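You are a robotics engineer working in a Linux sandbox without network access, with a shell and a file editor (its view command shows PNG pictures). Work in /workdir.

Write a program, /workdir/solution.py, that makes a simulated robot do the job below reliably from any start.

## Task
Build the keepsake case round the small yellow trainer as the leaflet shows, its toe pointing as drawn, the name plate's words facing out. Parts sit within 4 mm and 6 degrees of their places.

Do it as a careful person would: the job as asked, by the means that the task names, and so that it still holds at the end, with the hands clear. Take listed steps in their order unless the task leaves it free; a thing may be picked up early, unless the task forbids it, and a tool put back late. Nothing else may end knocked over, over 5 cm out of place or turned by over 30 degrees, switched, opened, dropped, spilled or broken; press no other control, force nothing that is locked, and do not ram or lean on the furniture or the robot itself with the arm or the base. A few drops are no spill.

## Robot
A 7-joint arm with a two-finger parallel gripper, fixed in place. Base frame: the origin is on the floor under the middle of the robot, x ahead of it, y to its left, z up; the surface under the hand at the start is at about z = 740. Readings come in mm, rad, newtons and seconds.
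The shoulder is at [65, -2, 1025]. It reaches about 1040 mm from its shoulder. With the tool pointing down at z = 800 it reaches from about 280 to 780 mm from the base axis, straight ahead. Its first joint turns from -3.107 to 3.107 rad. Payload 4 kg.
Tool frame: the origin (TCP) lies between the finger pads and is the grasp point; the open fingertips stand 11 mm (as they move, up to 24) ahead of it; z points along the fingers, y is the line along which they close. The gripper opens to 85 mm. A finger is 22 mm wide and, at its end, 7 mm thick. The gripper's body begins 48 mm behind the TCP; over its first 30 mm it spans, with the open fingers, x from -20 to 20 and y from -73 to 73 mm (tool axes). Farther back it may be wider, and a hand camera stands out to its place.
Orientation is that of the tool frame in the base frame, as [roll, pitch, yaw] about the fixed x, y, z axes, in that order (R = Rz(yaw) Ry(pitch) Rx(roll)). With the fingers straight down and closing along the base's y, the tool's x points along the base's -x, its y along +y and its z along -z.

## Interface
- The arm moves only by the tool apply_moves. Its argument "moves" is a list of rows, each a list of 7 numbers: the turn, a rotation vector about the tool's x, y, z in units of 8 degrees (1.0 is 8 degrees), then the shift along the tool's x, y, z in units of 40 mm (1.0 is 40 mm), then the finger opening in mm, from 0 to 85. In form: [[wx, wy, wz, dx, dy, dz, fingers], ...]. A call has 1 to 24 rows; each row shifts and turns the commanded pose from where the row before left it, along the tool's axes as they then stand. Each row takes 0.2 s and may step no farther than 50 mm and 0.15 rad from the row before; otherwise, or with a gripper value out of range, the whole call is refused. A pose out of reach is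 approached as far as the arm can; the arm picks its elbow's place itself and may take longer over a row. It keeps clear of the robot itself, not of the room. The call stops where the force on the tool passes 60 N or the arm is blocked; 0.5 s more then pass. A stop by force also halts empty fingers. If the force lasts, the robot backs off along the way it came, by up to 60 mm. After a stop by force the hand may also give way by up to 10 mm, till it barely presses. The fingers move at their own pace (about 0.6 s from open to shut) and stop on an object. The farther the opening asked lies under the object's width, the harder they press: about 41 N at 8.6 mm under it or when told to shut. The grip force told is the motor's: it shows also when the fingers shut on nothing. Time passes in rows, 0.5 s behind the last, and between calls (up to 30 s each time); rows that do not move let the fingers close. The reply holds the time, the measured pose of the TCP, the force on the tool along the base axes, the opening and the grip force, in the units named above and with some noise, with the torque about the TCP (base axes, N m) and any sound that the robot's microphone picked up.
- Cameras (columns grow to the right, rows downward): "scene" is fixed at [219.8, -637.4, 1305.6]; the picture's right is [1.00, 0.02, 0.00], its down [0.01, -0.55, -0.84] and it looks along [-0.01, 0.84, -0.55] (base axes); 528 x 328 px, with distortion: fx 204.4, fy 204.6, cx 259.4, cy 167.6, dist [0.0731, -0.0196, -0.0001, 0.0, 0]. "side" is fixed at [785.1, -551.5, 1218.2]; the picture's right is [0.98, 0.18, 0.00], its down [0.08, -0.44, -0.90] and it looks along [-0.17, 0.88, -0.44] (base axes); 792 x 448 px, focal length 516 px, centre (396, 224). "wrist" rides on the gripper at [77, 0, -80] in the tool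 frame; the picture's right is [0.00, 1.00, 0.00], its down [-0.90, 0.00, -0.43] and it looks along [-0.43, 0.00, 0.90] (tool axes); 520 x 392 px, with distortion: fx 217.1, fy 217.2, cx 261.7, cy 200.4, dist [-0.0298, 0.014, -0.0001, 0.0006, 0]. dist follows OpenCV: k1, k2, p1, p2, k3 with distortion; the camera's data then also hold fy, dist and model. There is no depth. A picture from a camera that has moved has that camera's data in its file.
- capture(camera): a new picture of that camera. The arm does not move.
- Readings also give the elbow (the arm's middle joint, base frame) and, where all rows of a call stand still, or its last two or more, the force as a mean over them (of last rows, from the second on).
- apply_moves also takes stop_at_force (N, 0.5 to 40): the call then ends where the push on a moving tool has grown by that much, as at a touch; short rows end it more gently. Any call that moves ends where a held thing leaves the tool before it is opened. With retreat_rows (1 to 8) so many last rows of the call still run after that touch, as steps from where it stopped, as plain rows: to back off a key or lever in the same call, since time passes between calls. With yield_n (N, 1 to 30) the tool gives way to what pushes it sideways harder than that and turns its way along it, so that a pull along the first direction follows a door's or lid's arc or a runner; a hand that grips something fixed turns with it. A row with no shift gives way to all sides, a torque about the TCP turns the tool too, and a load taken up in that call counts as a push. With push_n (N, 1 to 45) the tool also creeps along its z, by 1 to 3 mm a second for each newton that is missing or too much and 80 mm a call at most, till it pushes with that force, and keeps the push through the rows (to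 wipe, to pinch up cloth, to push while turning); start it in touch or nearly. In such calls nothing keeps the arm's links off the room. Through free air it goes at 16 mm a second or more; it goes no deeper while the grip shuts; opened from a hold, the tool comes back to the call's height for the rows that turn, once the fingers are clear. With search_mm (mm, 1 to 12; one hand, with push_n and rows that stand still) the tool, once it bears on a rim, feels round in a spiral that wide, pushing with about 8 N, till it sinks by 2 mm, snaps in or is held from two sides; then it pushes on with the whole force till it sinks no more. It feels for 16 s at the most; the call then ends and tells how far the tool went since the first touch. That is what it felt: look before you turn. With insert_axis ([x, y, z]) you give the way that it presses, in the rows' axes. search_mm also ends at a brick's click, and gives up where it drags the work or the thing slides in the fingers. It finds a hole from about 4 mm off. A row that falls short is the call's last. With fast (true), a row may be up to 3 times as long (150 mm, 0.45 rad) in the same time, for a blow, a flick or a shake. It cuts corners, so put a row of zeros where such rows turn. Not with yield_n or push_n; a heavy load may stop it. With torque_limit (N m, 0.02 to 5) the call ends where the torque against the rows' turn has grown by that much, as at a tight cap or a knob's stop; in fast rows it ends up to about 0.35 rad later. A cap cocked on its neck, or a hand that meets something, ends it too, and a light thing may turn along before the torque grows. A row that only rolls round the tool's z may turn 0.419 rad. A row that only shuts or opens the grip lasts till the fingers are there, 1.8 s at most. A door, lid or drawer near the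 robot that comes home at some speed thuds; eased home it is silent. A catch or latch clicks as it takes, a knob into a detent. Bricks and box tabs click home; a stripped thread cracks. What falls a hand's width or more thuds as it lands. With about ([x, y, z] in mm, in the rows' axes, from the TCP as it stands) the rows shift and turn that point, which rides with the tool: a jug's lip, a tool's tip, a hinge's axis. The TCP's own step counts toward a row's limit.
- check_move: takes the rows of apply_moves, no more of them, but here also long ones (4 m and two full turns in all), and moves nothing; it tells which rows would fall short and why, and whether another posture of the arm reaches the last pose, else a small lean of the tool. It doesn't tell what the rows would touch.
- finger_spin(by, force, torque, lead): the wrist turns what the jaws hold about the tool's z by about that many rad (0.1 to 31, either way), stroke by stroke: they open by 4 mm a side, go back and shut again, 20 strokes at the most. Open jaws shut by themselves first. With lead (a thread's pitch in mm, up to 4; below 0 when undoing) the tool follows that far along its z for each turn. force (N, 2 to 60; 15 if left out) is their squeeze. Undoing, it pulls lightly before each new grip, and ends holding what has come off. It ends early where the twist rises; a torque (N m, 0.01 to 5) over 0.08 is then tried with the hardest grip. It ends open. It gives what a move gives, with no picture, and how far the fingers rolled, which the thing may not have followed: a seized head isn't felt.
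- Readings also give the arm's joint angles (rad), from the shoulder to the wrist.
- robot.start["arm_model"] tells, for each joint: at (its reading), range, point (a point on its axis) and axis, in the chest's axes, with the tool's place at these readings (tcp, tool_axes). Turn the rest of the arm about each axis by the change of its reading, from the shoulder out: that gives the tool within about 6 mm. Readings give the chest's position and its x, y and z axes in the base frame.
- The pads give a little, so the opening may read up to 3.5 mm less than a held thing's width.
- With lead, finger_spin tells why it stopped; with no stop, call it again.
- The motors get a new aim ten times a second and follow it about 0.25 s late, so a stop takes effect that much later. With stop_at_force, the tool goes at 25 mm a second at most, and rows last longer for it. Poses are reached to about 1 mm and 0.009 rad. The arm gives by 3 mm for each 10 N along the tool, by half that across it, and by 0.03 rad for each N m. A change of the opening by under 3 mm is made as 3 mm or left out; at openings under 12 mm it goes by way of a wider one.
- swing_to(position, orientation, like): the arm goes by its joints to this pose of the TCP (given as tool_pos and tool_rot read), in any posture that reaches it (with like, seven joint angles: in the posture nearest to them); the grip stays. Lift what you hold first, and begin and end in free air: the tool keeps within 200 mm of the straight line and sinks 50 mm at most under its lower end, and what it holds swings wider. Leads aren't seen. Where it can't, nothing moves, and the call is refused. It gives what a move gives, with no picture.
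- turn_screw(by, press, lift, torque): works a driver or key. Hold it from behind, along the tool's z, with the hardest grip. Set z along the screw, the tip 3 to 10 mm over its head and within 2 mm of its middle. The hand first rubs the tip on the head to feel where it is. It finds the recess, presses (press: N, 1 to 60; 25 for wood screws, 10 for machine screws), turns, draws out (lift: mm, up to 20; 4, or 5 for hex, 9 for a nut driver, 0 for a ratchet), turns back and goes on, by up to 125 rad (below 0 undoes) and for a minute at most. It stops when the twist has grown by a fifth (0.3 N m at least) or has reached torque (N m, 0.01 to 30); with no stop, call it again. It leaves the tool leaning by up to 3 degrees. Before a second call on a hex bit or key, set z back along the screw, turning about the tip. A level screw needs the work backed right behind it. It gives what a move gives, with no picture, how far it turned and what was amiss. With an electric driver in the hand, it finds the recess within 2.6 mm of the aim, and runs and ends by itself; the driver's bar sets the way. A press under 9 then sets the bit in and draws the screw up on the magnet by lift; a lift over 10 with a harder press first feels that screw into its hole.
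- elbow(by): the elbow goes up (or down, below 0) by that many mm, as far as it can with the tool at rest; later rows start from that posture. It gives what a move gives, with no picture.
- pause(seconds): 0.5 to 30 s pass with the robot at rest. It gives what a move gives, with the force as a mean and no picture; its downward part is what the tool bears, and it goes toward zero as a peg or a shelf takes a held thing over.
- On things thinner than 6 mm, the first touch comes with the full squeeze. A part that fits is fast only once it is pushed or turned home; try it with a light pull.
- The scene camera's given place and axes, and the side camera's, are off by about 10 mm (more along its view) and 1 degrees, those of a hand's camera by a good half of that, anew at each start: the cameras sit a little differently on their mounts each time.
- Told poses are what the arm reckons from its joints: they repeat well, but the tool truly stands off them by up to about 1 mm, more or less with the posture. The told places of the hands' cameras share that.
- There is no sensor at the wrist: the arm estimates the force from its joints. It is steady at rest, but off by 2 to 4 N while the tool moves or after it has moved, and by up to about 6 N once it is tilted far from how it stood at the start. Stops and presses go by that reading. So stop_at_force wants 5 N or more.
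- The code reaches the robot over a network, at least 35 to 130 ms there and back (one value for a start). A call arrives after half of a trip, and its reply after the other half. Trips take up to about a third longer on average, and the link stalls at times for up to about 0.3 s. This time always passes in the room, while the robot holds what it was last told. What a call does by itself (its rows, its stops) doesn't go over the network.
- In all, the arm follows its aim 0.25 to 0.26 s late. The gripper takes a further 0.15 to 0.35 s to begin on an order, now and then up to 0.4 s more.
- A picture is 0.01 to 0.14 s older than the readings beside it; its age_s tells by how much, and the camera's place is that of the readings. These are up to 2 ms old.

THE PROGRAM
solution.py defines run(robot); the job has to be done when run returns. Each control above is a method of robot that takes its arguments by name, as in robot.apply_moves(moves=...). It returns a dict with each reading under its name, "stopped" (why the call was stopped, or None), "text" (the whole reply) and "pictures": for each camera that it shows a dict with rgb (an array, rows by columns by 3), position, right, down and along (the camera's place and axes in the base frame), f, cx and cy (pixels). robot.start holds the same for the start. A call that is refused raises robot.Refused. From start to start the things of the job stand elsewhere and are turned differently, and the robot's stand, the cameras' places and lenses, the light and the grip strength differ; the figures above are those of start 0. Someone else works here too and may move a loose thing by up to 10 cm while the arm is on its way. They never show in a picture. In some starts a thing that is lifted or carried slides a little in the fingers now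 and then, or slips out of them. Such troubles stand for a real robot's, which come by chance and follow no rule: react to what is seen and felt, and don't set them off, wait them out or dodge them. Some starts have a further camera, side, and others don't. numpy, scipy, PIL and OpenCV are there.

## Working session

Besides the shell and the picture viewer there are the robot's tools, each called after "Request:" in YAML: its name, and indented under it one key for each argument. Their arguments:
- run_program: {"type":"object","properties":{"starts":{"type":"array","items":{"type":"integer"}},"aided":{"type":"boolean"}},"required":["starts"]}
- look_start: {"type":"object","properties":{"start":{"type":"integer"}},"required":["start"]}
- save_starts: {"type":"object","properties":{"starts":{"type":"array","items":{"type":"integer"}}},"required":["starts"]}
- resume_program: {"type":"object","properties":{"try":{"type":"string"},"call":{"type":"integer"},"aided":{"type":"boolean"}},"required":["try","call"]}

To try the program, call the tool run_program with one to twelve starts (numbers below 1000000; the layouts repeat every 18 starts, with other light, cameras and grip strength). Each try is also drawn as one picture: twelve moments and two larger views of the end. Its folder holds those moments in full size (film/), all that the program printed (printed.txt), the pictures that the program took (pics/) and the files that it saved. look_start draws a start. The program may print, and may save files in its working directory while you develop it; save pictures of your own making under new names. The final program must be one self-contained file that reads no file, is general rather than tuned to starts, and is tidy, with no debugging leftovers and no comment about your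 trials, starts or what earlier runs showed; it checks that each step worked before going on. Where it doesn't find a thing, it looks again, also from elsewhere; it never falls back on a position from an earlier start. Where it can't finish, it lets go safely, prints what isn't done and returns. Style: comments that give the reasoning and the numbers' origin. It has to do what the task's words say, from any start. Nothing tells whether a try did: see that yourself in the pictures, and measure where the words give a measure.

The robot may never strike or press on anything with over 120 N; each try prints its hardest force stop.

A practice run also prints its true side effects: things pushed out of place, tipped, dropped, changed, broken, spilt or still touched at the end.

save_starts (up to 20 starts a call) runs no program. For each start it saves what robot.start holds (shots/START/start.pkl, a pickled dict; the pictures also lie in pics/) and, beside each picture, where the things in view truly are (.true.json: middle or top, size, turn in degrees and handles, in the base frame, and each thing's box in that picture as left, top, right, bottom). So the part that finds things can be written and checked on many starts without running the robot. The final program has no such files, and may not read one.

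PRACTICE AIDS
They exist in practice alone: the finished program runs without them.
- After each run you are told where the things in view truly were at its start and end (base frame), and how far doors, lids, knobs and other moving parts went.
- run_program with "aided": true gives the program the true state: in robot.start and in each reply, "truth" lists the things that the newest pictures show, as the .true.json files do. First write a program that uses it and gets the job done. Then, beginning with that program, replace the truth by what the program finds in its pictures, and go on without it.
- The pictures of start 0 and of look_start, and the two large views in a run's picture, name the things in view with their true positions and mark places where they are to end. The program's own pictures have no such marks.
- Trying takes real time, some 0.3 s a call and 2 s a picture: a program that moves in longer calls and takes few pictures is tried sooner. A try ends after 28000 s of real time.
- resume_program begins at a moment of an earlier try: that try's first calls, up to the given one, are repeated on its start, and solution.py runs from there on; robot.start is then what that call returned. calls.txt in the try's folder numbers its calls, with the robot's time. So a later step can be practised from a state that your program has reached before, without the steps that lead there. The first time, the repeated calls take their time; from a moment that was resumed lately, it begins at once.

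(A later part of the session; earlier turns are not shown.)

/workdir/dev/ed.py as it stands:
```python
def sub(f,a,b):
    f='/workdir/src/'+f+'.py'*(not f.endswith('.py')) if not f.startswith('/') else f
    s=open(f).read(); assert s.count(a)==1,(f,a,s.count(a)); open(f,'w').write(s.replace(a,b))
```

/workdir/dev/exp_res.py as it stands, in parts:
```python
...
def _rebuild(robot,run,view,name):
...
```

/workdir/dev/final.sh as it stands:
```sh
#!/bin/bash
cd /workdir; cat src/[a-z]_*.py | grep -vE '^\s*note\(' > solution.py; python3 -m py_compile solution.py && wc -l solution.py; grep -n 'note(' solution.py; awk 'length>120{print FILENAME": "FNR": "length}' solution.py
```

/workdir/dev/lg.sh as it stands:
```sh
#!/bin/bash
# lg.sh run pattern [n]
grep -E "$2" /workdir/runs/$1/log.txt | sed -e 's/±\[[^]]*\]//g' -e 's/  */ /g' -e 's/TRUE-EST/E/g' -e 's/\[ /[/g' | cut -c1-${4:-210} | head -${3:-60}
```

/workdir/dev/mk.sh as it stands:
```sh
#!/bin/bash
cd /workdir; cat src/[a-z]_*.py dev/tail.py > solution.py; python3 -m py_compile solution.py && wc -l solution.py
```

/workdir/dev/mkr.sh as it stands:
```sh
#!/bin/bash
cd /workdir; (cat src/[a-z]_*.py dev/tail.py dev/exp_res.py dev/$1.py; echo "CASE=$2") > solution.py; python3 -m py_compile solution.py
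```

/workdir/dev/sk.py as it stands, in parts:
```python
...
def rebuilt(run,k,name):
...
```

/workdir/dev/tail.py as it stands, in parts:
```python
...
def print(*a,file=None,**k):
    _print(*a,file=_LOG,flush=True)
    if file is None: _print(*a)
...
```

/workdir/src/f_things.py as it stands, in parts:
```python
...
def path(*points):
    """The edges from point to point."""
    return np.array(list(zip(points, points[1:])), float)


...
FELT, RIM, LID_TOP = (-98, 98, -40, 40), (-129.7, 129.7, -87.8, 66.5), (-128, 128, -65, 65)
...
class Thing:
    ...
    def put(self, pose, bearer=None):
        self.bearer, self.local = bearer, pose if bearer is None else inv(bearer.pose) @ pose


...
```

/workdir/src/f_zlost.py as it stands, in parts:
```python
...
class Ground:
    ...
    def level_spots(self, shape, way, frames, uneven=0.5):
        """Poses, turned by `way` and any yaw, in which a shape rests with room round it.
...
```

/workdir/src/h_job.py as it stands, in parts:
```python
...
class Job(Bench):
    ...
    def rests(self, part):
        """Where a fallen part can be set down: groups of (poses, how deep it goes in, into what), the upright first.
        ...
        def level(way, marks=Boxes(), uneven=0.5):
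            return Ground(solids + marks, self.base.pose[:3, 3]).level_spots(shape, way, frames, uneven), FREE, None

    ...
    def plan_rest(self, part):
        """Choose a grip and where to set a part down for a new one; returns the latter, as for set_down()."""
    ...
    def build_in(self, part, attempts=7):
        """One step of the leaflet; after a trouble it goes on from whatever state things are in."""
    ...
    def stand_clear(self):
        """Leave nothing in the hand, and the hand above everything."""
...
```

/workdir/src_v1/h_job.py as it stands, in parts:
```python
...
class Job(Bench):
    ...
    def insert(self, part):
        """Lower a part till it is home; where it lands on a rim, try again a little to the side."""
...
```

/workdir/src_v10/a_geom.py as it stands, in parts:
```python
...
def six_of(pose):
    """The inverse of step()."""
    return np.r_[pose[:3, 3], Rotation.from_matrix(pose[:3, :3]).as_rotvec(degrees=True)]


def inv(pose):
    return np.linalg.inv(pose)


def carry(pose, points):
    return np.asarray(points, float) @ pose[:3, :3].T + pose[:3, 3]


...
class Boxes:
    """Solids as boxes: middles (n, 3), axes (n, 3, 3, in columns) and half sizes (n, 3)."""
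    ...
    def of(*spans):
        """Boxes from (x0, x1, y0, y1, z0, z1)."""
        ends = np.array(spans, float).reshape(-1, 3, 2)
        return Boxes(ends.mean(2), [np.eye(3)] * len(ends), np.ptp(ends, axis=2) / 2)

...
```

```bash
cd /workdir && bash dev/lg.sh 035_start111 'right pane|Trouble|stopped|slipped|SLID' 60; echo; bash dev/lg.sh 034_start111 'slipped|sought|Stopped|Trouble' 20; bash dev/lg.sh 034_start105 'slipped|sought|Stopped|Trouble' 20; cat dev/exp_step.py dev/mkx.sh dev/exp_drop.py
```

```text
 [apply_moves] 120.8 stopped=stopped in row 6: the force on the tool changed by as much as was asked; the commanded pose now lies on the row's line, as far along as the tool got sound=None F=[1.2, -1.4, 0.7] ga
 [apply_moves] 126.4 stopped=stopped in row 7: the force on the tool changed by as much as was asked; the commanded pose now lies on the row's line, as far along as the tool got sound=None F=[-0.1, 0.0, 2.2] ga
 410.5 v38 twins: right pane [0.79]
 410.5 v38 located: right pane {sup 0.79/0.76 n108 d [0.1 -0.1 0.1 -0. 0. 0.1] E[0.3 -0.0 -0.2 yaw -0.6 tilt 2]}
 410.5 v38 plan: right pane 1.0 15 2 [0. 0. -12.02 180. 0. 0. ]
 420.4 v39 before the grip: right pane {sup 0.85/0.83 n259 d [0.1 -0.1 -0.2 -0.1 0. -0. ] E[0.2 -0.1 -0.1 yaw -0.6 tilt 2]} {sup 0.93/0.92 n151 d [0.4 -0.1 0.1 -0.1 0. -0.2] E[-0.2 -0.0 -0.1 yaw -0.4 tilt 2]}
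 426.6 v40 gripped: right pane 2.9 {sup 0.79/0.79 n99 d [1.9 0.5 -0. -0.3 1.5 -0.1] E[-2.7 1.0 -0.1 yaw 0.1 tilt 0]} believed E[-0.1 0.3 -0.1 yaw 0.2 tilt 0]
 428.6 v40 plan: right pane 1.0 1 2 [0. 0. -12.02 180. 0. 0. ]
 437.4 v41 hover: right pane believed E[5.9 -0.1 -11.9 yaw -0.1 tilt 0]
 [apply_moves] 441.4 stopped=stopped in row 6: the force on the tool changed by as much as was asked; the commanded pose now lies on the row's line, as far along as the tool got sound=None F=[-1.8, -0.2, 1.1] g
 441.4 v41 felt: right pane [0 0] 113.3 [-1.8 -0.2 1.1]
 [apply_moves] 446.5 stopped=stopped in row 7: the force on the tool changed by as much as was asked; the commanded pose now lies on the row's line, as far along as the tool got sound=None F=[-0.1, -0.6, 0.5] g
 446.5 v41 felt: right pane [0 -6] 113.4 [-0.1 -0.6 0.5]
 [apply_moves] 451.6 stopped=stopped in row 7: the force on the tool changed by as much as was asked; the commanded pose now lies on the row's line, as far along as the tool got sound=None F=[-0.7, -0.5, 1.2] g
 451.6 v41 felt: right pane [0 0] 102.1 [-0.7 -0.5 1.2]
 [apply_moves] 456.0 stopped=stopped in row 6: the force on the tool changed by as much as was asked; the commanded pose now lies on the row's line, as far along as the tool got sound=None F=[0.3, -0.7, 2.0] ga
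 456.0 v41 felt: right pane [0. 1.5] 101.8 [0.3 -0.7 2. ]
 [apply_moves] 460.8 stopped=stopped in row 7: the force on the tool changed by as much as was asked; the commanded pose now lies on the row's line, as far along as the tool got sound=None F=[-0.3, -1.5, 2.3] g
 460.8 v41 felt: right pane [-0. -1.5] 101.7 [-0.3 -1.5 2.3]
 [apply_moves] 465.7 stopped=stopped in row 7: the force on the tool changed by as much as was asked; the commanded pose now lies on the row's line, as far along as the tool got sound=None F=[-0.8, -1.9, 1.7] g
 465.7 v41 felt: right pane [1.3 0.75] 101.8 [-0.8 -1.9 1.7]
 [apply_moves] 470.8 stopped=stopped in row 7: the force on the tool changed by as much as was asked; the commanded pose now lies on the row's line, as far along as the tool got sound=None F=[-0.7, -0.2, 0.5] g
 470.8 v41 felt: right pane [-1.3 -0.75] 101.9 [-0.7 -0.2 0.5]
 [apply_moves] 475.6 stopped=stopped in row 7: the force on the tool changed by as much as was asked; the commanded pose now lies on the row's line, as far along as the tool got sound=None F=[0.8, -0.6, 1.6] ga
 475.6 v41 felt: right pane [-1.3 0.75] 101.7 [0.8 -0.6 1.6]
 [apply_moves] 480.4 stopped=stopped in row 7: the force on the tool changed by as much as was asked; the commanded pose now lies on the row's line, as far along as the tool got sound=None F=[-1.0, -0.8, 0.7] g
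 480.4 v41 felt: right pane [1.3 -0.75] 101.7 [-1. -0.8 0.7]
Trouble with the right pane: the right pane does not go in.
 480.4 v41 plan: right pane 2.6 1 1 [0. 0. -12.02 180. 0. 0. ]
 480.4 v41 rest: right pane [510.6 496.81 849.11 0. 0. 58.57] [0. 0. 1.] 4 tilt 0.1 0.0
 506.3 v42 felt: right pane [0 0] 0.4 [-0.3 0.6 6.3]
 517.6 v43 twins: right pane [0.69]
 517.6 v43 twins: right pane [0.29]
 517.6 v43 twins: right pane [0.69]
 517.6 v43 twins: right pane [0.28]
 517.6 v43 twins: right pane [0.36]
 517.6 v43 located: right pane {sup 0.69/0.65 n109 d [0. -0.3 0.1 -0.2 0. 0. ] E[0.4 0.3 -0.2 yaw -0.3 tilt 4]}
 517.6 v43 plan: right pane 1.0 15 2 [0. 0. -12.02 180. 0. 0. ]
 527.8 v44 before the grip: right pane {sup 0.75/0.75 n259 d [0.2 0.2 0. 0.1 0. 0.1] E[0.2 0.2 -0.2 yaw -0.4 tilt 4]} {sup 0.83/0.83 n151 d [0.4 -0.1 -0. -0. 0. -0.1] E[-0.3 0.3 -0.2 yaw -0.3 tilt 4]}
 534.2 v45 gripped: right pane 2.9 {sup 0.75/0.75 n100 d [0.5 0.3 1. -0.1 0.4 -0.1] E[-0.7 0.4 0.7 yaw -0.7 tilt 0]} believed E[0.1 0.1 -0.3 yaw -0.6 tilt 0]
 536.2 v45 plan: right pane 1.0 1 2 [0. 0. -12.02 180. 0. 0. ]
 545.0 v46 hover: right pane believed E[0.6 -0.1 -6.2 yaw -0.0 tilt 0]
 [apply_moves] 556.0 stopped=stopped in row 24: the force on the tool changed by as much as was asked; the commanded pose now lies on the row's line, as far along as the tool got sound=None F=[-1.2, -1.5, 1.4] 
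 556.0 v46 felt: right pane [0 0] 6.2 [-1.2 -1.5 1.4]

 103.3 v10 slipped: back wall [354.19 510.9 953.68 0.25 0. 58.21] [354.52 510.85 867.88 0. 0. 58.26]
Trouble with the back wall: the back wall slipped out of the fingers.
 171.2 v18 sought: back wall {sup 0.88/0.82 n2877 d [0. 0. 0. 0. -0. 0.] E[0.2 -0.4 -0.7 yaw -0.1 tilt 0]} 0.52 [-0. -0. 1.]
 312.6 v27 slipped: left post [592.11 425.45 1018.16 -0.07 0.04 -113.44] [687.06 67.18 867.47 0. 0. -34.82]
Trouble with the left post: the left post slipped out of the fingers.
 378.5 v35 sought: left post {sup 0.95/0.86 n1057 d [0.2 0.4 0.1 0.2 -0.1 -0.5] E[-0.4 -0.2 -0.5 yaw -0.3 tilt 90]} 1.29 [0.02 -1. 0. ]
Stopped: no grip on the left post is both within reach and clear. Not in place: left post, right post, trainer, left pane, right pane, long pane, name plate, lid.
 166.8 v15 slipped: left post [481.68 155.4 1007.76 0.09 -0.04 -44.9 ] [481.49 155.41 868.06 0. 0. -44.7 ]
Trouble with the left post: the left post slipped out of the fingers.
 253.4 v23 sought: left post {sup 0.93/0.90 n1280 d [-0. -0. -0. 0. -0. 0.1] E[0.3 -0.1 -0.9 yaw 0.7 tilt 0]} 0.88 [-0. 0. 1.]
 732.9 v62 slipped: lid [689.9 58.78 813.57 -0.25 -0.24 59.7 ] [689.65 57.78 785.27 -0.4 -0.19 59.45]
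Trouble with the lid: the lid slipped out of the fingers.
 818.6 v71 sought: lid {sup 0.98/0.95 n111 d [-0.2 0.1 -0.2 -0.7 -0.2 -0. ] E[-0.5 0.6 -19.4 yaw 0.5 tilt 0]} 1.80 [-0. 0.01 -1. ]
 933.6 v79 sought: lid {sup 0.98/0.95 n222 d [0.3 0.2 0.7 0.2 -0.2 -0. ] E[-1.0 0.3 -20.4 yaw 0.5 tilt 0]} 1.80 [-0. -0. -1.]
Trouble with the lid: no grip on the lid will do for its place.
1047.0 v88 sought: lid {sup 0.99/0.97 n97 d [0.1 0. -0.2 0.2 0.1 0. ] E[0.7 -0.3 -20.2 yaw 0.5 tilt 0]} 1.80 [0.01 -0.01 -1. ]
1160.3 v96 sought: lid {sup 0.93/0.92 n246 d [0.1 -0.3 0.2 -0.3 0.2 -0. ] E[0.6 -0.3 -20.0 yaw 0.5 tilt 0]} 1.80 [0. 0. -1.]
Trouble with the lid: no grip on the lid will do for its place.
1275.2 v105 sought: lid {sup 1.00/1.00 n111 d [-0.4 -0.3 0.8 -0.8 -0. -0. ] E[0.8 -0.1 -20.8 yaw 0.5 tilt 0]} 1.80 [-0. 0.01 -1. ]
1390.0 v113 sought: lid {sup 0.95/0.95 n246 d [-0. -0. 0.1 -0.1 -0. -0. ] E[0.8 -0.3 -20.2 yaw 0.5 tilt 0]} 1.80 [-0. 0. -1.]
Trouble with the lid: no grip on the lid will do for its place.
1503.8 v122 sought: lid {sup 0.99/0.97 n111 d [0. -0. 0.1 -0.1 -0. -0. ] E[-1.0 0.3 -20.3 yaw 0.6 tilt 0]} 1.80 [0. 0. -1.]
1617.5 v130 sought: lid {sup 0.99/0.96 n222 d [0.1 0. 0.1 0. 0.1 -0. ] E[-0.9 0.3 -20.5 yaw 0.5 tilt 0]} 1.80 [-0. 0. -1.]
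Trouble with the lid: no grip on the lid will do for its place.
1733.6 v139 sought: lid {sup 0.99/0.97 n111 d [0.1 0. 0.3 0.3 0. -0. ] E[-0.7 0.3 -20.5 yaw 0.5 tilt 0]} 1.81 [-0. -0.01 -1. ]
1847.8 v147 sought: lid {sup 0.95/0.94 n246 d [-0. -0. 0.2 -0.2 -0. -0. ] E[0.8 -0.4 -20.2 yaw 0.4 tilt 0]} 1.80 [-0. 0.01 -1. ]
Trouble with the lid: no grip on the lid will do for its place.
def _run(robot):
    job,part=_rebuild(robot,*CASE); arm=job.arm
    job.seek(part)
    rest=job.plan_rest(part); grip=part.grip
    print('believed',(part.pose@part.shape.middle)[:3,3],yaw_of(part.pose),tilt_of(part.pose),'tool tilt',180-tilt_of(part.pose@grip.taking[0]),'cost',grip.cost)
    above = part.shape.solids.at(part.pose).heights[1] + 15
    arm.fingers(grip.opening); way=job.off_and_up(part,grip,part.pose@grip.taking,above)
    job.travel(way[-1]); _truth(job,part,'over')
    for k,p in enumerate(way[::-1][1:]):
        s=arm.line(shift(z=-DEEP)@p,speed=40,stop_at_force=12); low=fingers(grip.opening).at(arm.pose).heights[0]
        _truth(job,part,'%d %s low %.1f %s'%(k,arm.pose[:2,3].round(),low-TABLE,bool(s)))
    arm.fingers(0); _truth(job,part,'shut')
DEEP=1.0
#!/bin/bash
cd /workdir; (cat src/[a-z]_*.py dev/tail.py dev/drop.py dev/exp_rec.py; echo "KINDS=$1"; echo "UP=${2:-0.2}") > solution.py; python3 -m py_compile solution.py && wc -l solution.py

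def _run(robot):
    job=Job(robot); job.survey()
    rng=np.random.default_rng(int(abs(robot.start['tool_pos'][0]*1000+job.base.pose[0,3])))
    names=KINDS[rng.integers(len(KINDS))]; print(names)
    for part in job.parts:
        if part.name not in names:
            if job.parts.index(part)<[p.name for p in job.parts].index(names[0]): job.build_in(part)
            continue
        try:
            _armed[part.name]=[min(1,rng.uniform(.12,1.3))]
            job.pick(part)
            job.hover(part); print('no drop?')
        except Trouble as t:
            if 'slipped' not in str(t): print(t); continue
            drop=job.arm.pose; part.local=part.bearer=None
            job.arm.fingers(85)
            vs=job.look_about(np.r_[drop[:2,3],760],100)
            known=[carry(p.pose,_CENTRE[p.name]) for p in job.parts if p.local is not None]+_D.setdefault('fallen',[])
            L=[t for d in _D['views'][-4:] for t in d['truth'] if t['name']==_NAMES[part.name] and min(np.linalg.norm(k-t['centre']) for k in known)>6]
            note('far',part,drop[:3,3],L[-1:] and (L[-1]['centre'],L[-1]['yaw'],L[-1]['tilt']))
            print(part.name,L[-1:] and (L[-1]['centre'],L[-1]['yaw'],L[-1]['tilt']))
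            if L and L[-1]['centre'][2]>700:
                _D['fallen'].append(np.array(L[-1]['centre']))
                try: job.look_about(np.array(L[-1]['centre'])+rng.normal(0,4,3)); note('near',part)
                except Trouble as t: print(t)
```

View /workdir/runs/035_start111/film.png

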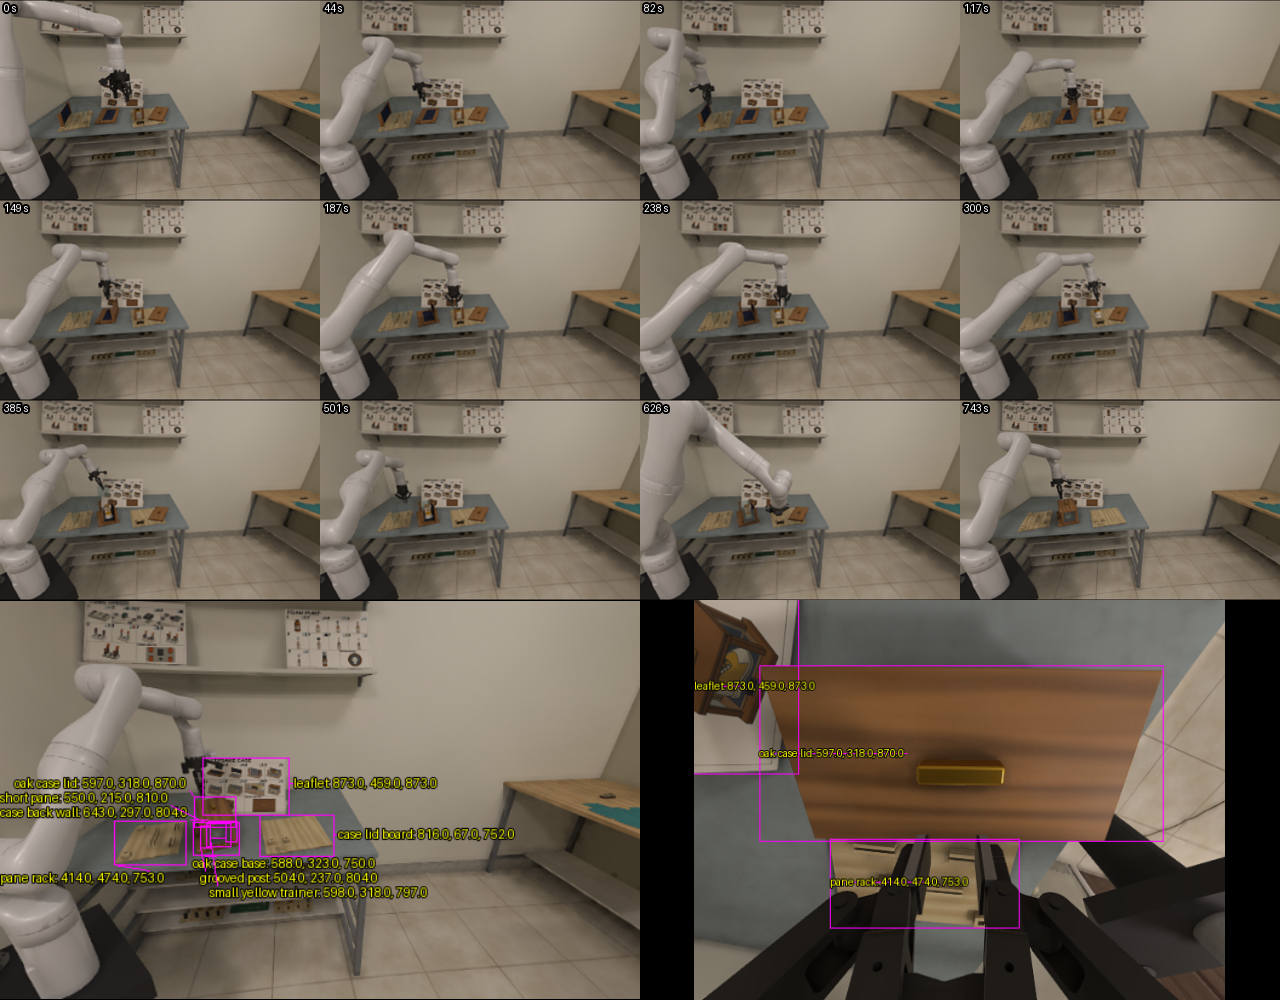

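```bash
cd /workdir && cat > dev/exp_build.py <<'EOF'
def _run(robot):
    job,part=_rebuild(robot,*CASE)
    try: job.build_in(part); print('built in')
    except Stuck as t: print('Stuck',t)
    job.stand_clear()
EOF
bash dev/mkr.sh exp_build "('034_start111',35,'left post')"; tail -5 runs/034_start111/calls.txt | cut -c1-200
```

```text
156 374.2 s pause
157 374.2 s capture
158 377.4 s swing_to
159 378.5 s pause
160 378.5 s capture
```

Request:
resume_program:
  try: "034_start111"
  call: 160
  aided: true

```text
start 111: the program ran to its end; ended at 666 s after 97 calls; force stops 0; side effects: kc post0 on the floor; picture: runs/036_start111/film.png
truly, at the start (base frame, mm): oak case base middle [609.0, 335.0, 750.0], turned -133.0 degrees; case back wall middle [354.0, 511.0, 809.0], turned 58.0 degrees; grooved post middle [687.0, 67.0, 809.0], turned -36.0 degrees; grooved post middle [736.0, 32.0, 809.0], turned -36.0 degrees; small yellow trainer middle [789.0, 154.0, 785.0], turned 54.0 degrees; short pane middle [435.0, 379.0, 799.0], turned 58.0 degrees; short pane middle [509.0, 498.0, 799.0], turned 58.0 degrees; long pane middle [412.0, 475.0, 799.0], turned 58.0 degrees; name plate middle [680.0, 7.0, 764.0], turned -36.0 degrees; oak case lid middle [915.0, 2.0, 767.0], turned -156.0 degrees
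truly, at the end (base frame, mm): oak case base middle [588.0, 322.0, 750.0], turned -115.0 degrees; case back wall middle [642.0, 296.0, 804.0], turned -115.0 degrees; grooved post middle [372.0, 71.0, 9.0], turned -160.0 degrees; grooved post middle [736.0, 32.0, 809.0], turned -36.0 degrees; small yellow trainer middle [789.0, 154.0, 785.0], turned 54.0 degrees; short pane middle [435.0, 379.0, 799.0], turned 58.0 degrees; short pane middle [509.0, 498.0, 799.0], turned 58.0 degrees; long pane middle [412.0, 475.0, 799.0], turned 58.0 degrees; name plate middle [680.0, 7.0, 764.0], turned -36.0 degrees; oak case lid middle [915.0, 2.0, 767.0], turned -156.0 degrees; leaflet middle [873.0, 459.0, 873.0], turned -50.0 degrees; pane rack middle [414.0, 474.0, 753.0], turned -32.0 degrees
Stuck the left post is not to be found
cpu 83
```

```bash
cd /workdir && bash dev/lg.sh 036_start111 '.' 60 260
```

```text
 409.3 v3 review: base {sup 1.00/0.99 n617 d [0.3 -0.1 0.5 0. 0. -0. ] E[-0.8 0.6 -0.5 yaw -0.1 tilt 0]}
 409.3 v3 review: board {sup 1.00/1.00 n60 d [0.1 -0.4 0. 0. 0. -0. ] }
 409.3 v3 review: rack {sup 0.99/0.99 n284 d [-0.2 0.1 0.2 0. 0. 0. ] E[0.4 -0.4 0.1 yaw -0.3 tilt 0]}
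 409.3 v3 review: trainer {sup 0.86/0.82 n119 d [-0.5 1.1 0.2 0. 0. -1. ] E[0.8 -2.0 -0.3 yaw 0.9 tilt 0]}
 409.3 v3 review: lid {sup 0.00/0.00 n0 d [0. 0. 0. 0. 0. 0.] E[-1.0 2.7 1.9 yaw -0.4 tilt 0]}
 446.0 v7 sought: left post {sup 0.96/0.83 n1055 d [-0. -0.1 -0. 0.1 0. 0.3] E[-0.4 -0.3 -0.5 yaw -0.3 tilt 90]} 1.34 [0.03 -1. -0. ]
 446.0 v7 grooves: [0.5 0.5 0.5 -0.01]
 446.0 v7 plan: left post 11.9 34 6386 [-4.28 -19.96 -80. -78.1 -63.13 -78.1 ]
 446.0 v7 rest: left post [502.25 241.87 875.27 0. 0. -14.9 ] [0. 0. 1.] 4 tilt 12.1 5.9
 486.1 v8 gripped: left post 17.9 {sup 0.66/0.66 n107 d [-0.5 -0.3 -8. -0.1 0.2 0.2] E[1.3 6.1 -0.5 yaw -0.2 tilt 90]} believed E[-0.6 -1.8 -1.0 yaw -0.3 tilt 90]
 517.8 v8 felt: left post [0 0] 0.4 [-3.4 2.8 5.6]
 TRUTH NEW grooved post [372.0, 71.0, 9.0] -160.0 90 was [736.0, 32.0, 809.0] -36.0
 571.1 v12 review: base {sup 0.96/0.96 n780 d [-0.4 0.2 0.1 0. 0. -0.1] E[-0.4 0.5 -0.5 yaw -0.0 tilt 0]}
 571.1 v12 review: board {sup 0.99/0.99 n174 d [-0.1 0.1 -0. 0. 0. -0.2] }
 571.1 v12 review: rack {sup 0.99/0.98 n318 d [0.5 -0.4 0.2 0. 0. 0.1] E[-0.0 0.0 -0.1 yaw -0.3 tilt 0]}
 571.1 v12 review: trainer {sup 0.83/0.78 n279 d [1.1 -1.2 -0.4 0. 0. 0.6] E[-0.3 -0.8 0.0 yaw 0.2 tilt 0]}
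 571.1 v12 review: lid {sup 0.88/0.80 n189 d [-2.3 2.2 3.2 -0. -0.1 -0.3] E[1.3 0.5 -1.3 yaw -0.0 tilt 0]}
 587.1 v14 sought: left post {sup 0.49/0.07 n245 d [0.3 -0.1 0.4 0.2 -0.1 0.7] E[158.1 143.4 744.9 yaw 27.1 tilt 0]} -0.02 [-0.21 -0.93 0.29]
 620.0 v17 review: base {sup 0.96/0.95 n1521 d [-0.2 0.1 -0.3 0. 0. 0. ] E[-0.2 0.4 -0.2 yaw -0.0 tilt 0]}
 620.0 v17 review: board {sup 0.99/0.98 n333 d [0.1 0.2 -0.3 0. 0. 0. ] }
 620.0 v17 review: rack {sup 0.99/0.98 n585 d [-0. -0.1 -0.1 0. 0. -0. ] E[-0.0 0.1 0.0 yaw -0.3 tilt 0]}
 620.0 v17 review: trainer {sup 0.89/0.86 n470 d [0. -0.2 -0.3 0. 0. 0.1] E[-0.4 -0.6 0.4 yaw 0.1 tilt 0]}
 620.0 v17 review: lid {sup 0.92/0.90 n439 d [-0.4 -0.3 -0.8 0.1 0.5 -0.1] E[1.6 0.8 -0.5 yaw 0.1 tilt 0]}
 645.1 v21 sought: left post {sup 0.00/0.00 n0 d [0. 0. 0. 0. 0. 0.] E[-61.0 340.5 493.5 yaw -4.6 tilt 0]} -0.01 [-1. -0. 0.]
Stuck the left post is not to be found
cpu 83
```

View /workdir/runs/036_start111/film.png

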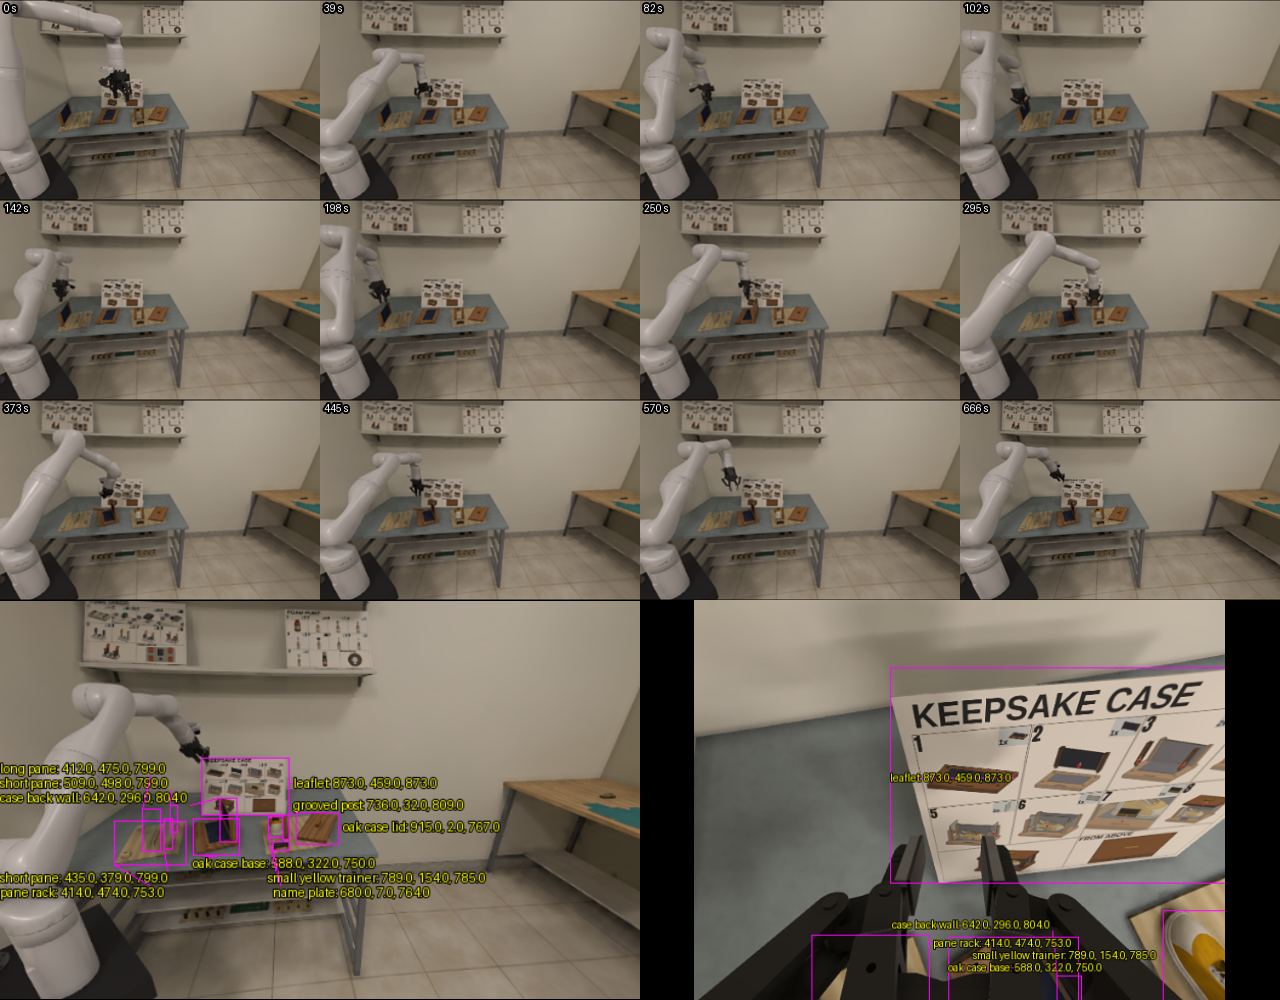

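```bash
cd /workdir && for v in 6 7 8 9; do echo v$v; grep -n -A4 'firm = cv2' src_v$v/f_zlost.py | cut -c1-160; grep -n 'np.ptp(self.heights' src_v$v/f_zlost.py; grep -n -A2 '^BASE_MARKS' src_v$v/f_things.py; done; sed -n 1,200p runs/036_start111/calls.txt | sed -n '195,215p'; cat dev/why.py dev/sk.py; ls runs/036_start111 runs/036_start111/film
```

```text
v6
151:        firm = cv2.fillConvexPoly(np.zeros(self.heights.shape, np.uint8), cv2.convexHull(
152-            np.argwhere(self.heights.T > TABLE).astype(np.int32)), 1) > 0
153-        firm = minimum_filter(firm, 9) & (maximum_filter(self.heights, 9) == minimum_filter(self.heights, 9))
154-        start = way @ inv(shape.middle)
155-        start = shift(z=-shape.solids.at(start).heights[0]) @ start
162:        poses = poses[firm[feet].all(1) & (np.ptp(self.heights[feet], axis=1) < 0.5) & (poses[:, 2, 3] < FLOOR + 2)]
57:BASE_MARKS = Boxes.of((*FELT, 0, 1.3), (-31, 31, -79, -74, 0, 0.3),
58-                      *[(x - 5, x + 5, y - 5, y + 5, 0, 0.3) for x in (-113, 113) for y in (-50, 50)])
59-
v7
153:        firm = cv2.fillConvexPoly(np.zeros(self.heights.shape, np.uint8), cv2.convexHull(
154-            np.argwhere(self.heights.T > TABLE).astype(np.int32)), 1) > 0
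155-        firm = minimum_filter(firm, 9) & (maximum_filter(self.heights, 9) == minimum_filter(self.heights, 9))
156-        start = way @ inv(shape.middle)
157-        start = shift(z=-shape.solids.at(start).heights[0]) @ start
164:        poses = poses[firm[feet].all(1) & (np.ptp(self.heights[feet], axis=1) < 0.5) & (poses[:, 2, 3] < FLOOR + 2)]
57:BASE_MARKS = Boxes.of((*FELT, 0, 1.3), (-31, 31, -79, -74, 0, 0.3),
58-                      *[(x - 5, x + 5, y - 5, y + 5, 0, 0.3) for x in (-113, 113) for y in (-50, 50)])
59-
v8
151:        firm = cv2.fillConvexPoly(np.zeros(self.heights.shape, np.uint8), cv2.convexHull(
152-            np.argwhere(self.heights.T > TABLE).astype(np.int32)), 1) > 0
153-        firm = minimum_filter(firm, 9) & (maximum_filter(self.heights, 9) == minimum_filter(self.heights, 9))
154-        start = way @ inv(shape.middle)
155-        start = shift(z=-shape.solids.at(start).heights[0]) @ start
162:        poses = poses[firm[feet].all(1) & (np.ptp(self.heights[feet], axis=1) < 0.5) & (poses[:, 2, 3] < FLOOR + 2)]
63:BASE_MARKS = Boxes.of((*FELT, 0, 1.3), (-31, 31, -79, -74, 0, 0.3),
64-                      *[(x - 5, x + 5, y - 5, y + 5, 0, 0.3) for x in (-113, 113) for y in (-50, 50)])
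65-
v9
154:        firm = cv2.fillConvexPoly(np.zeros(self.heights.shape, np.uint8), cv2.convexHull(
155-            np.argwhere(self.heights.T > TABLE).astype(np.int32)), 1) > 0
156-        firm = minimum_filter(firm, 9) & (maximum_filter(self.heights, 9) - minimum_filter(self.heights, 9) < uneven)
157-        start = way @ inv(shape.middle)
158-        start = shift(z=-shape.solids.at(start).heights[0]) @ start
165:        level = np.ptp(self.heights[feet], axis=1) < uneven
63:BASE_MARKS = Boxes.of((*FELT, 0, 1.3), (-31, 31, -79, -74, 0, 0.3),
64-                      *[(x - 5, x + 5, y - 5, y + 5, 0, 0.3) for x in (-113, 113) for y in (-50, 50)])
65-
195 484.0 s apply_moves
196 485.0 s pause
197 486.1 s pause
198 486.1 s capture
199 488.2 s apply_moves
200 491.3 s apply_moves
exec(open('/workdir/dev/sk.py').read()); __name__='x'; exec(open('/workdir/dev/top.py').read().split('\n',1)[1])
def why(j,part,n=8):
    sol={t.name:t.shape.solids.at(t.pose) for t in j.things if t is not part}; sol['table']=j.TOP
    G=[('odd',g) for g in odd_grips(part)]+([('scoop',g) for g in scoops(part,Ground(j.solids([part]),part.pose[:3,3]))] if part.shape.glass else [])
    R=[]
    for kind,g in G:
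        W=part.pose@g.taking
        if tilt_of(W[0])<85: continue
        gap,who,k=min((hand(g.opening).at(p).gap(s,15),n,k) for k,p in enumerate(W) for n,s in sol.items())
        if gap<-12 or j.arm.strain(W[0],28)==np.inf: continue
        up=min((hand(g.opening).at(p).gap(s,15),n) for p in j.off_and_up(part,g,W,j.safe) for n,s in sol.items())
        R.append((gap,kind,who,k,up,float(j.arm.strain(W[0],28)),j.arm.spare_reach(W[0]),j.arm.roll(W[0]),j.arm.bend(shift(z=128)@W[0]),180-tilt_of(W[0]),g.cost,g.width,carry(g.pose,(0,0,24))))
    R.sort(key=lambda r:-r[0]); print(part.name,len(G),len(R))
    for x in R[:n]: print('   gap %.1f %s %s@%d up %.1f %s strain %.1f reach %.0f roll %.0f bend %.0f tilt %.0f cost %.0f w%d'%(*x[:4],*x[4],*x[5:12]),x[12].round())
def after_seek(run,k,name):
    """state as at view k+1, with the pose from the offline seek if the run has no later view"""
    j,part,V=rebuilt(run,min(k+1,len(views(run))-1),name); return j,part
if __name__=='x' and sys.argv[1:]:
  ims=[]
  for a in sys.argv[2:]:
    run,k,name=a.split(','); j,part=after_seek(run,int(k),name); ims.append(topview(j,part,run+' '+name)); why(j,part,int(sys.argv[1]))
    t=time.time()
    try: r=j.plan_rest(part); print('  REST',six_of(r[0]).round(),r[0][2,:3],'tilt %.0f'%(180-tilt_of(part.pose@part.grip.taking[0])),OUT[-1][2:],'%.0fs'%(time.time()-t))
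    except Stuck as e: print('  ',e)
  mont(ims,'/tmp/m.png',cols=min(3,len(ims)),scale=1)
exec(open('/workdir/dev/lost.py').read())
exec(open('/workdir/dev/resc.py').read())
def rebuilt(run,k,name):
    V=views(run); d=V[k].d; j=Job(Fake(int(run.split('start')[1]))); j.mount=d['mount']; j.cast=table_chroma(V[:4])
    for t in j.things: t.put(d['things'][t.name])
    for p in j.parts:
        if p.name==name: part=p; p.astray=p.doubtful=True; p.taken_from=(p.holder.pose@p.home,p.holder) if p.holder else (p.pose,None)
        elif any(np.abs(j.base.pose@q-p.pose).max()<3 for q in p.places): p.put(p.pose,j.base); p.place=p.places[0]
        elif p.holder and np.abs(p.holder.pose@p.home-p.pose).max()<5: p.put(p.pose,p.holder)
    j.mind_the_room()
    return j,part,V
def offseek(j,part,far,near=(),point=None,radius=280):
    shape=part.shape; point=np.r_[point[:2],FLOOR]
    guesses=[part.pose]+[j.base.pose@p for p in part.places]
    ground,others=Ground(j.solids([part]),point),j.solids([part],opaque=True); cl=j.clues(part,far)
    poses,cover=likely_poses(shape,cl,ground,point,radius,guesses); print(' far',(poses[0]@shape.middle)[:3,3],cover(poses[:3]))
    if len(near): poses,cover=likely_poses(shape,cl+j.clues(part,near),ground,(poses[0]@shape.middle)[:3,3],60,[*poses[:3],*guesses])
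    fit=best_fit(shape,poses,cover,list(far)+list(near),j.mount,others)
    print(' fit %.2f col %.2f'%(fit.support,fit.colours),carry(fit.pose,_CENTRE[part.name]),yaw_of(fit.pose).round(),tilt_of(fit.pose).round()); return fit
runs/036_start111:
calls.txt
film
film.png
log.txt
pics
printed.txt
solution.py
views.pkl

runs/036_start111/film:
00_0s.png
01_39s.png
02_82s.png
03_102s.png
04_142s.png
05_198s.png
06_250s.png
07_295s.png
08_373s.png
09_445s.png
10_570s.png
11_666s.png
```

```bash
cd /workdir && python3 - <<'EOF'
import sys; sys.path.insert(0,'dev')
from ed import sub
sub('f_zlost','def level_spots(self, shape, way, frames, uneven=0.5):','def level_spots(self, shape, way, frames, uneven):')
sub('h_job','def level(way, marks=Boxes(), uneven=0.5):','def level(way, marks=Boxes(), uneven=0.5):')
sub('f_things','''# The felt, and as slight bumps the sockets and the slot: nothing should be stood on their edges.
BASE_MARKS = Boxes.of((*FELT, 0, 1.3), (-31, 31, -79, -74, 0, 0.3),
                      *[(x - 5, x + 5, y - 5, y + 5, 0, 0.3) for x in (-113, 113) for y in (-50, 50)])
''','''# The felt, and as bumps the sockets and the slot: nothing should be stood on those or on their edges.
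BASE_MARKS = Boxes.of((*FELT, 0, 1.3), (-31, 31, -79, -74, 0, 3),
                      *[(x - 5, x + 5, y - 5, y + 5, 0, 3) for x in (-113, 113) for y in (-50, 50)])
''')
EOF
bash dev/mk.sh; cat > /tmp/t1.py <<'EOF'
exec(open('/workdir/dev/sk.py').read())
j,part,V=rebuilt('036_start111',8,'left post')
part.put(V[8].d['tool']@V[8].d['held'][1])
g=j.rests(part); P=g[0][0]; L=carry(inv(j.base.pose),P[:,:3,3]); on=P[:,2,3]>873
print(len(P),on.sum(),np.unique(P[:,2,3].round(1),return_counts=True))
d=np.min([np.abs(L[on,:2]-(x,y)).max(1) for x in(-113,113) for y in(-50,50)],0); print('nearest socket',d.min())
print([len(x[0]) for x in g])
r=j.plan_rest(part); print(six_of(r[0]),carry(inv(j.base.pose),r[0][:3,3]),part.grip.width)
for n in ('back wall',):
    j,part,V=rebuilt('034_start111',18,n); g=j.rests(part); print([len(x[0]) for x in g])
EOF
python3 /tmp/t1.py; bash dev/mkr.sh exp_build "('034_start111',35,'left post')"
```

```text
2175 solution.py
3514 468 (array([855. , 863.4, 863.7, 875. , 876.3, 876.9]), array([2614,  180,  252,  270,  180,   18]))
nearest socket 20.640232973224386
[3514, 689, 689, 666, 666]
[550.07 259.37 876.27   0.     0.   -74.9 ] [ 72.  -18.  116.3] 21
[184, 0, 0, 517, 517]
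```

Request:
resume_program:
  try: "034_start111"
  call: 160
  aided: true

```text
start 111: the program ran to its end; ended at 672 s after 108 calls; force stops 0; side effects: none; picture: runs/037_start111/film.png
truly, at the start (base frame, mm): oak case base middle [609.0, 335.0, 750.0], turned -133.0 degrees; case back wall middle [354.0, 511.0, 809.0], turned 58.0 degrees; grooved post middle [687.0, 67.0, 809.0], turned -36.0 degrees; grooved post middle [736.0, 32.0, 809.0], turned -36.0 degrees; small yellow trainer middle [789.0, 154.0, 785.0], turned 54.0 degrees; short pane middle [435.0, 379.0, 799.0], turned 58.0 degrees; short pane middle [509.0, 498.0, 799.0], turned 58.0 degrees; long pane middle [412.0, 475.0, 799.0], turned 58.0 degrees; name plate middle [680.0, 7.0, 764.0], turned -36.0 degrees; oak case lid middle [915.0, 2.0, 767.0], turned -156.0 degrees
truly, at the end (base frame, mm): oak case base middle [587.0, 322.0, 750.0], turned -115.0 degrees; case back wall middle [642.0, 296.0, 804.0], turned -115.0 degrees; grooved post middle [599.0, 441.0, 804.0], turned -115.0 degrees; grooved post middle [736.0, 32.0, 809.0], turned -36.0 degrees; small yellow trainer middle [789.0, 154.0, 785.0], turned 54.0 degrees; short pane middle [435.0, 379.0, 799.0], turned 58.0 degrees; short pane middle [509.0, 498.0, 799.0], turned 58.0 degrees; long pane middle [412.0, 475.0, 799.0], turned 58.0 degrees; name plate middle [680.0, 7.0, 764.0], turned -36.0 degrees; oak case lid middle [915.0, 2.0, 767.0], turned -156.0 degrees; pane rack middle [414.0, 474.0, 753.0], turned -32.0 degrees; leaflet middle [873.0, 459.0, 873.0], turned -50.0 degrees; case lid board middle [816.0, 67.0, 752.0], turned -36.0 degrees
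built in
cpu 58
```

```bash
cd /workdir && cp -r src src_v11 && bash dev/final.sh && cp solution.py dev/final_038.py
```

```text
2093 solution.py
```

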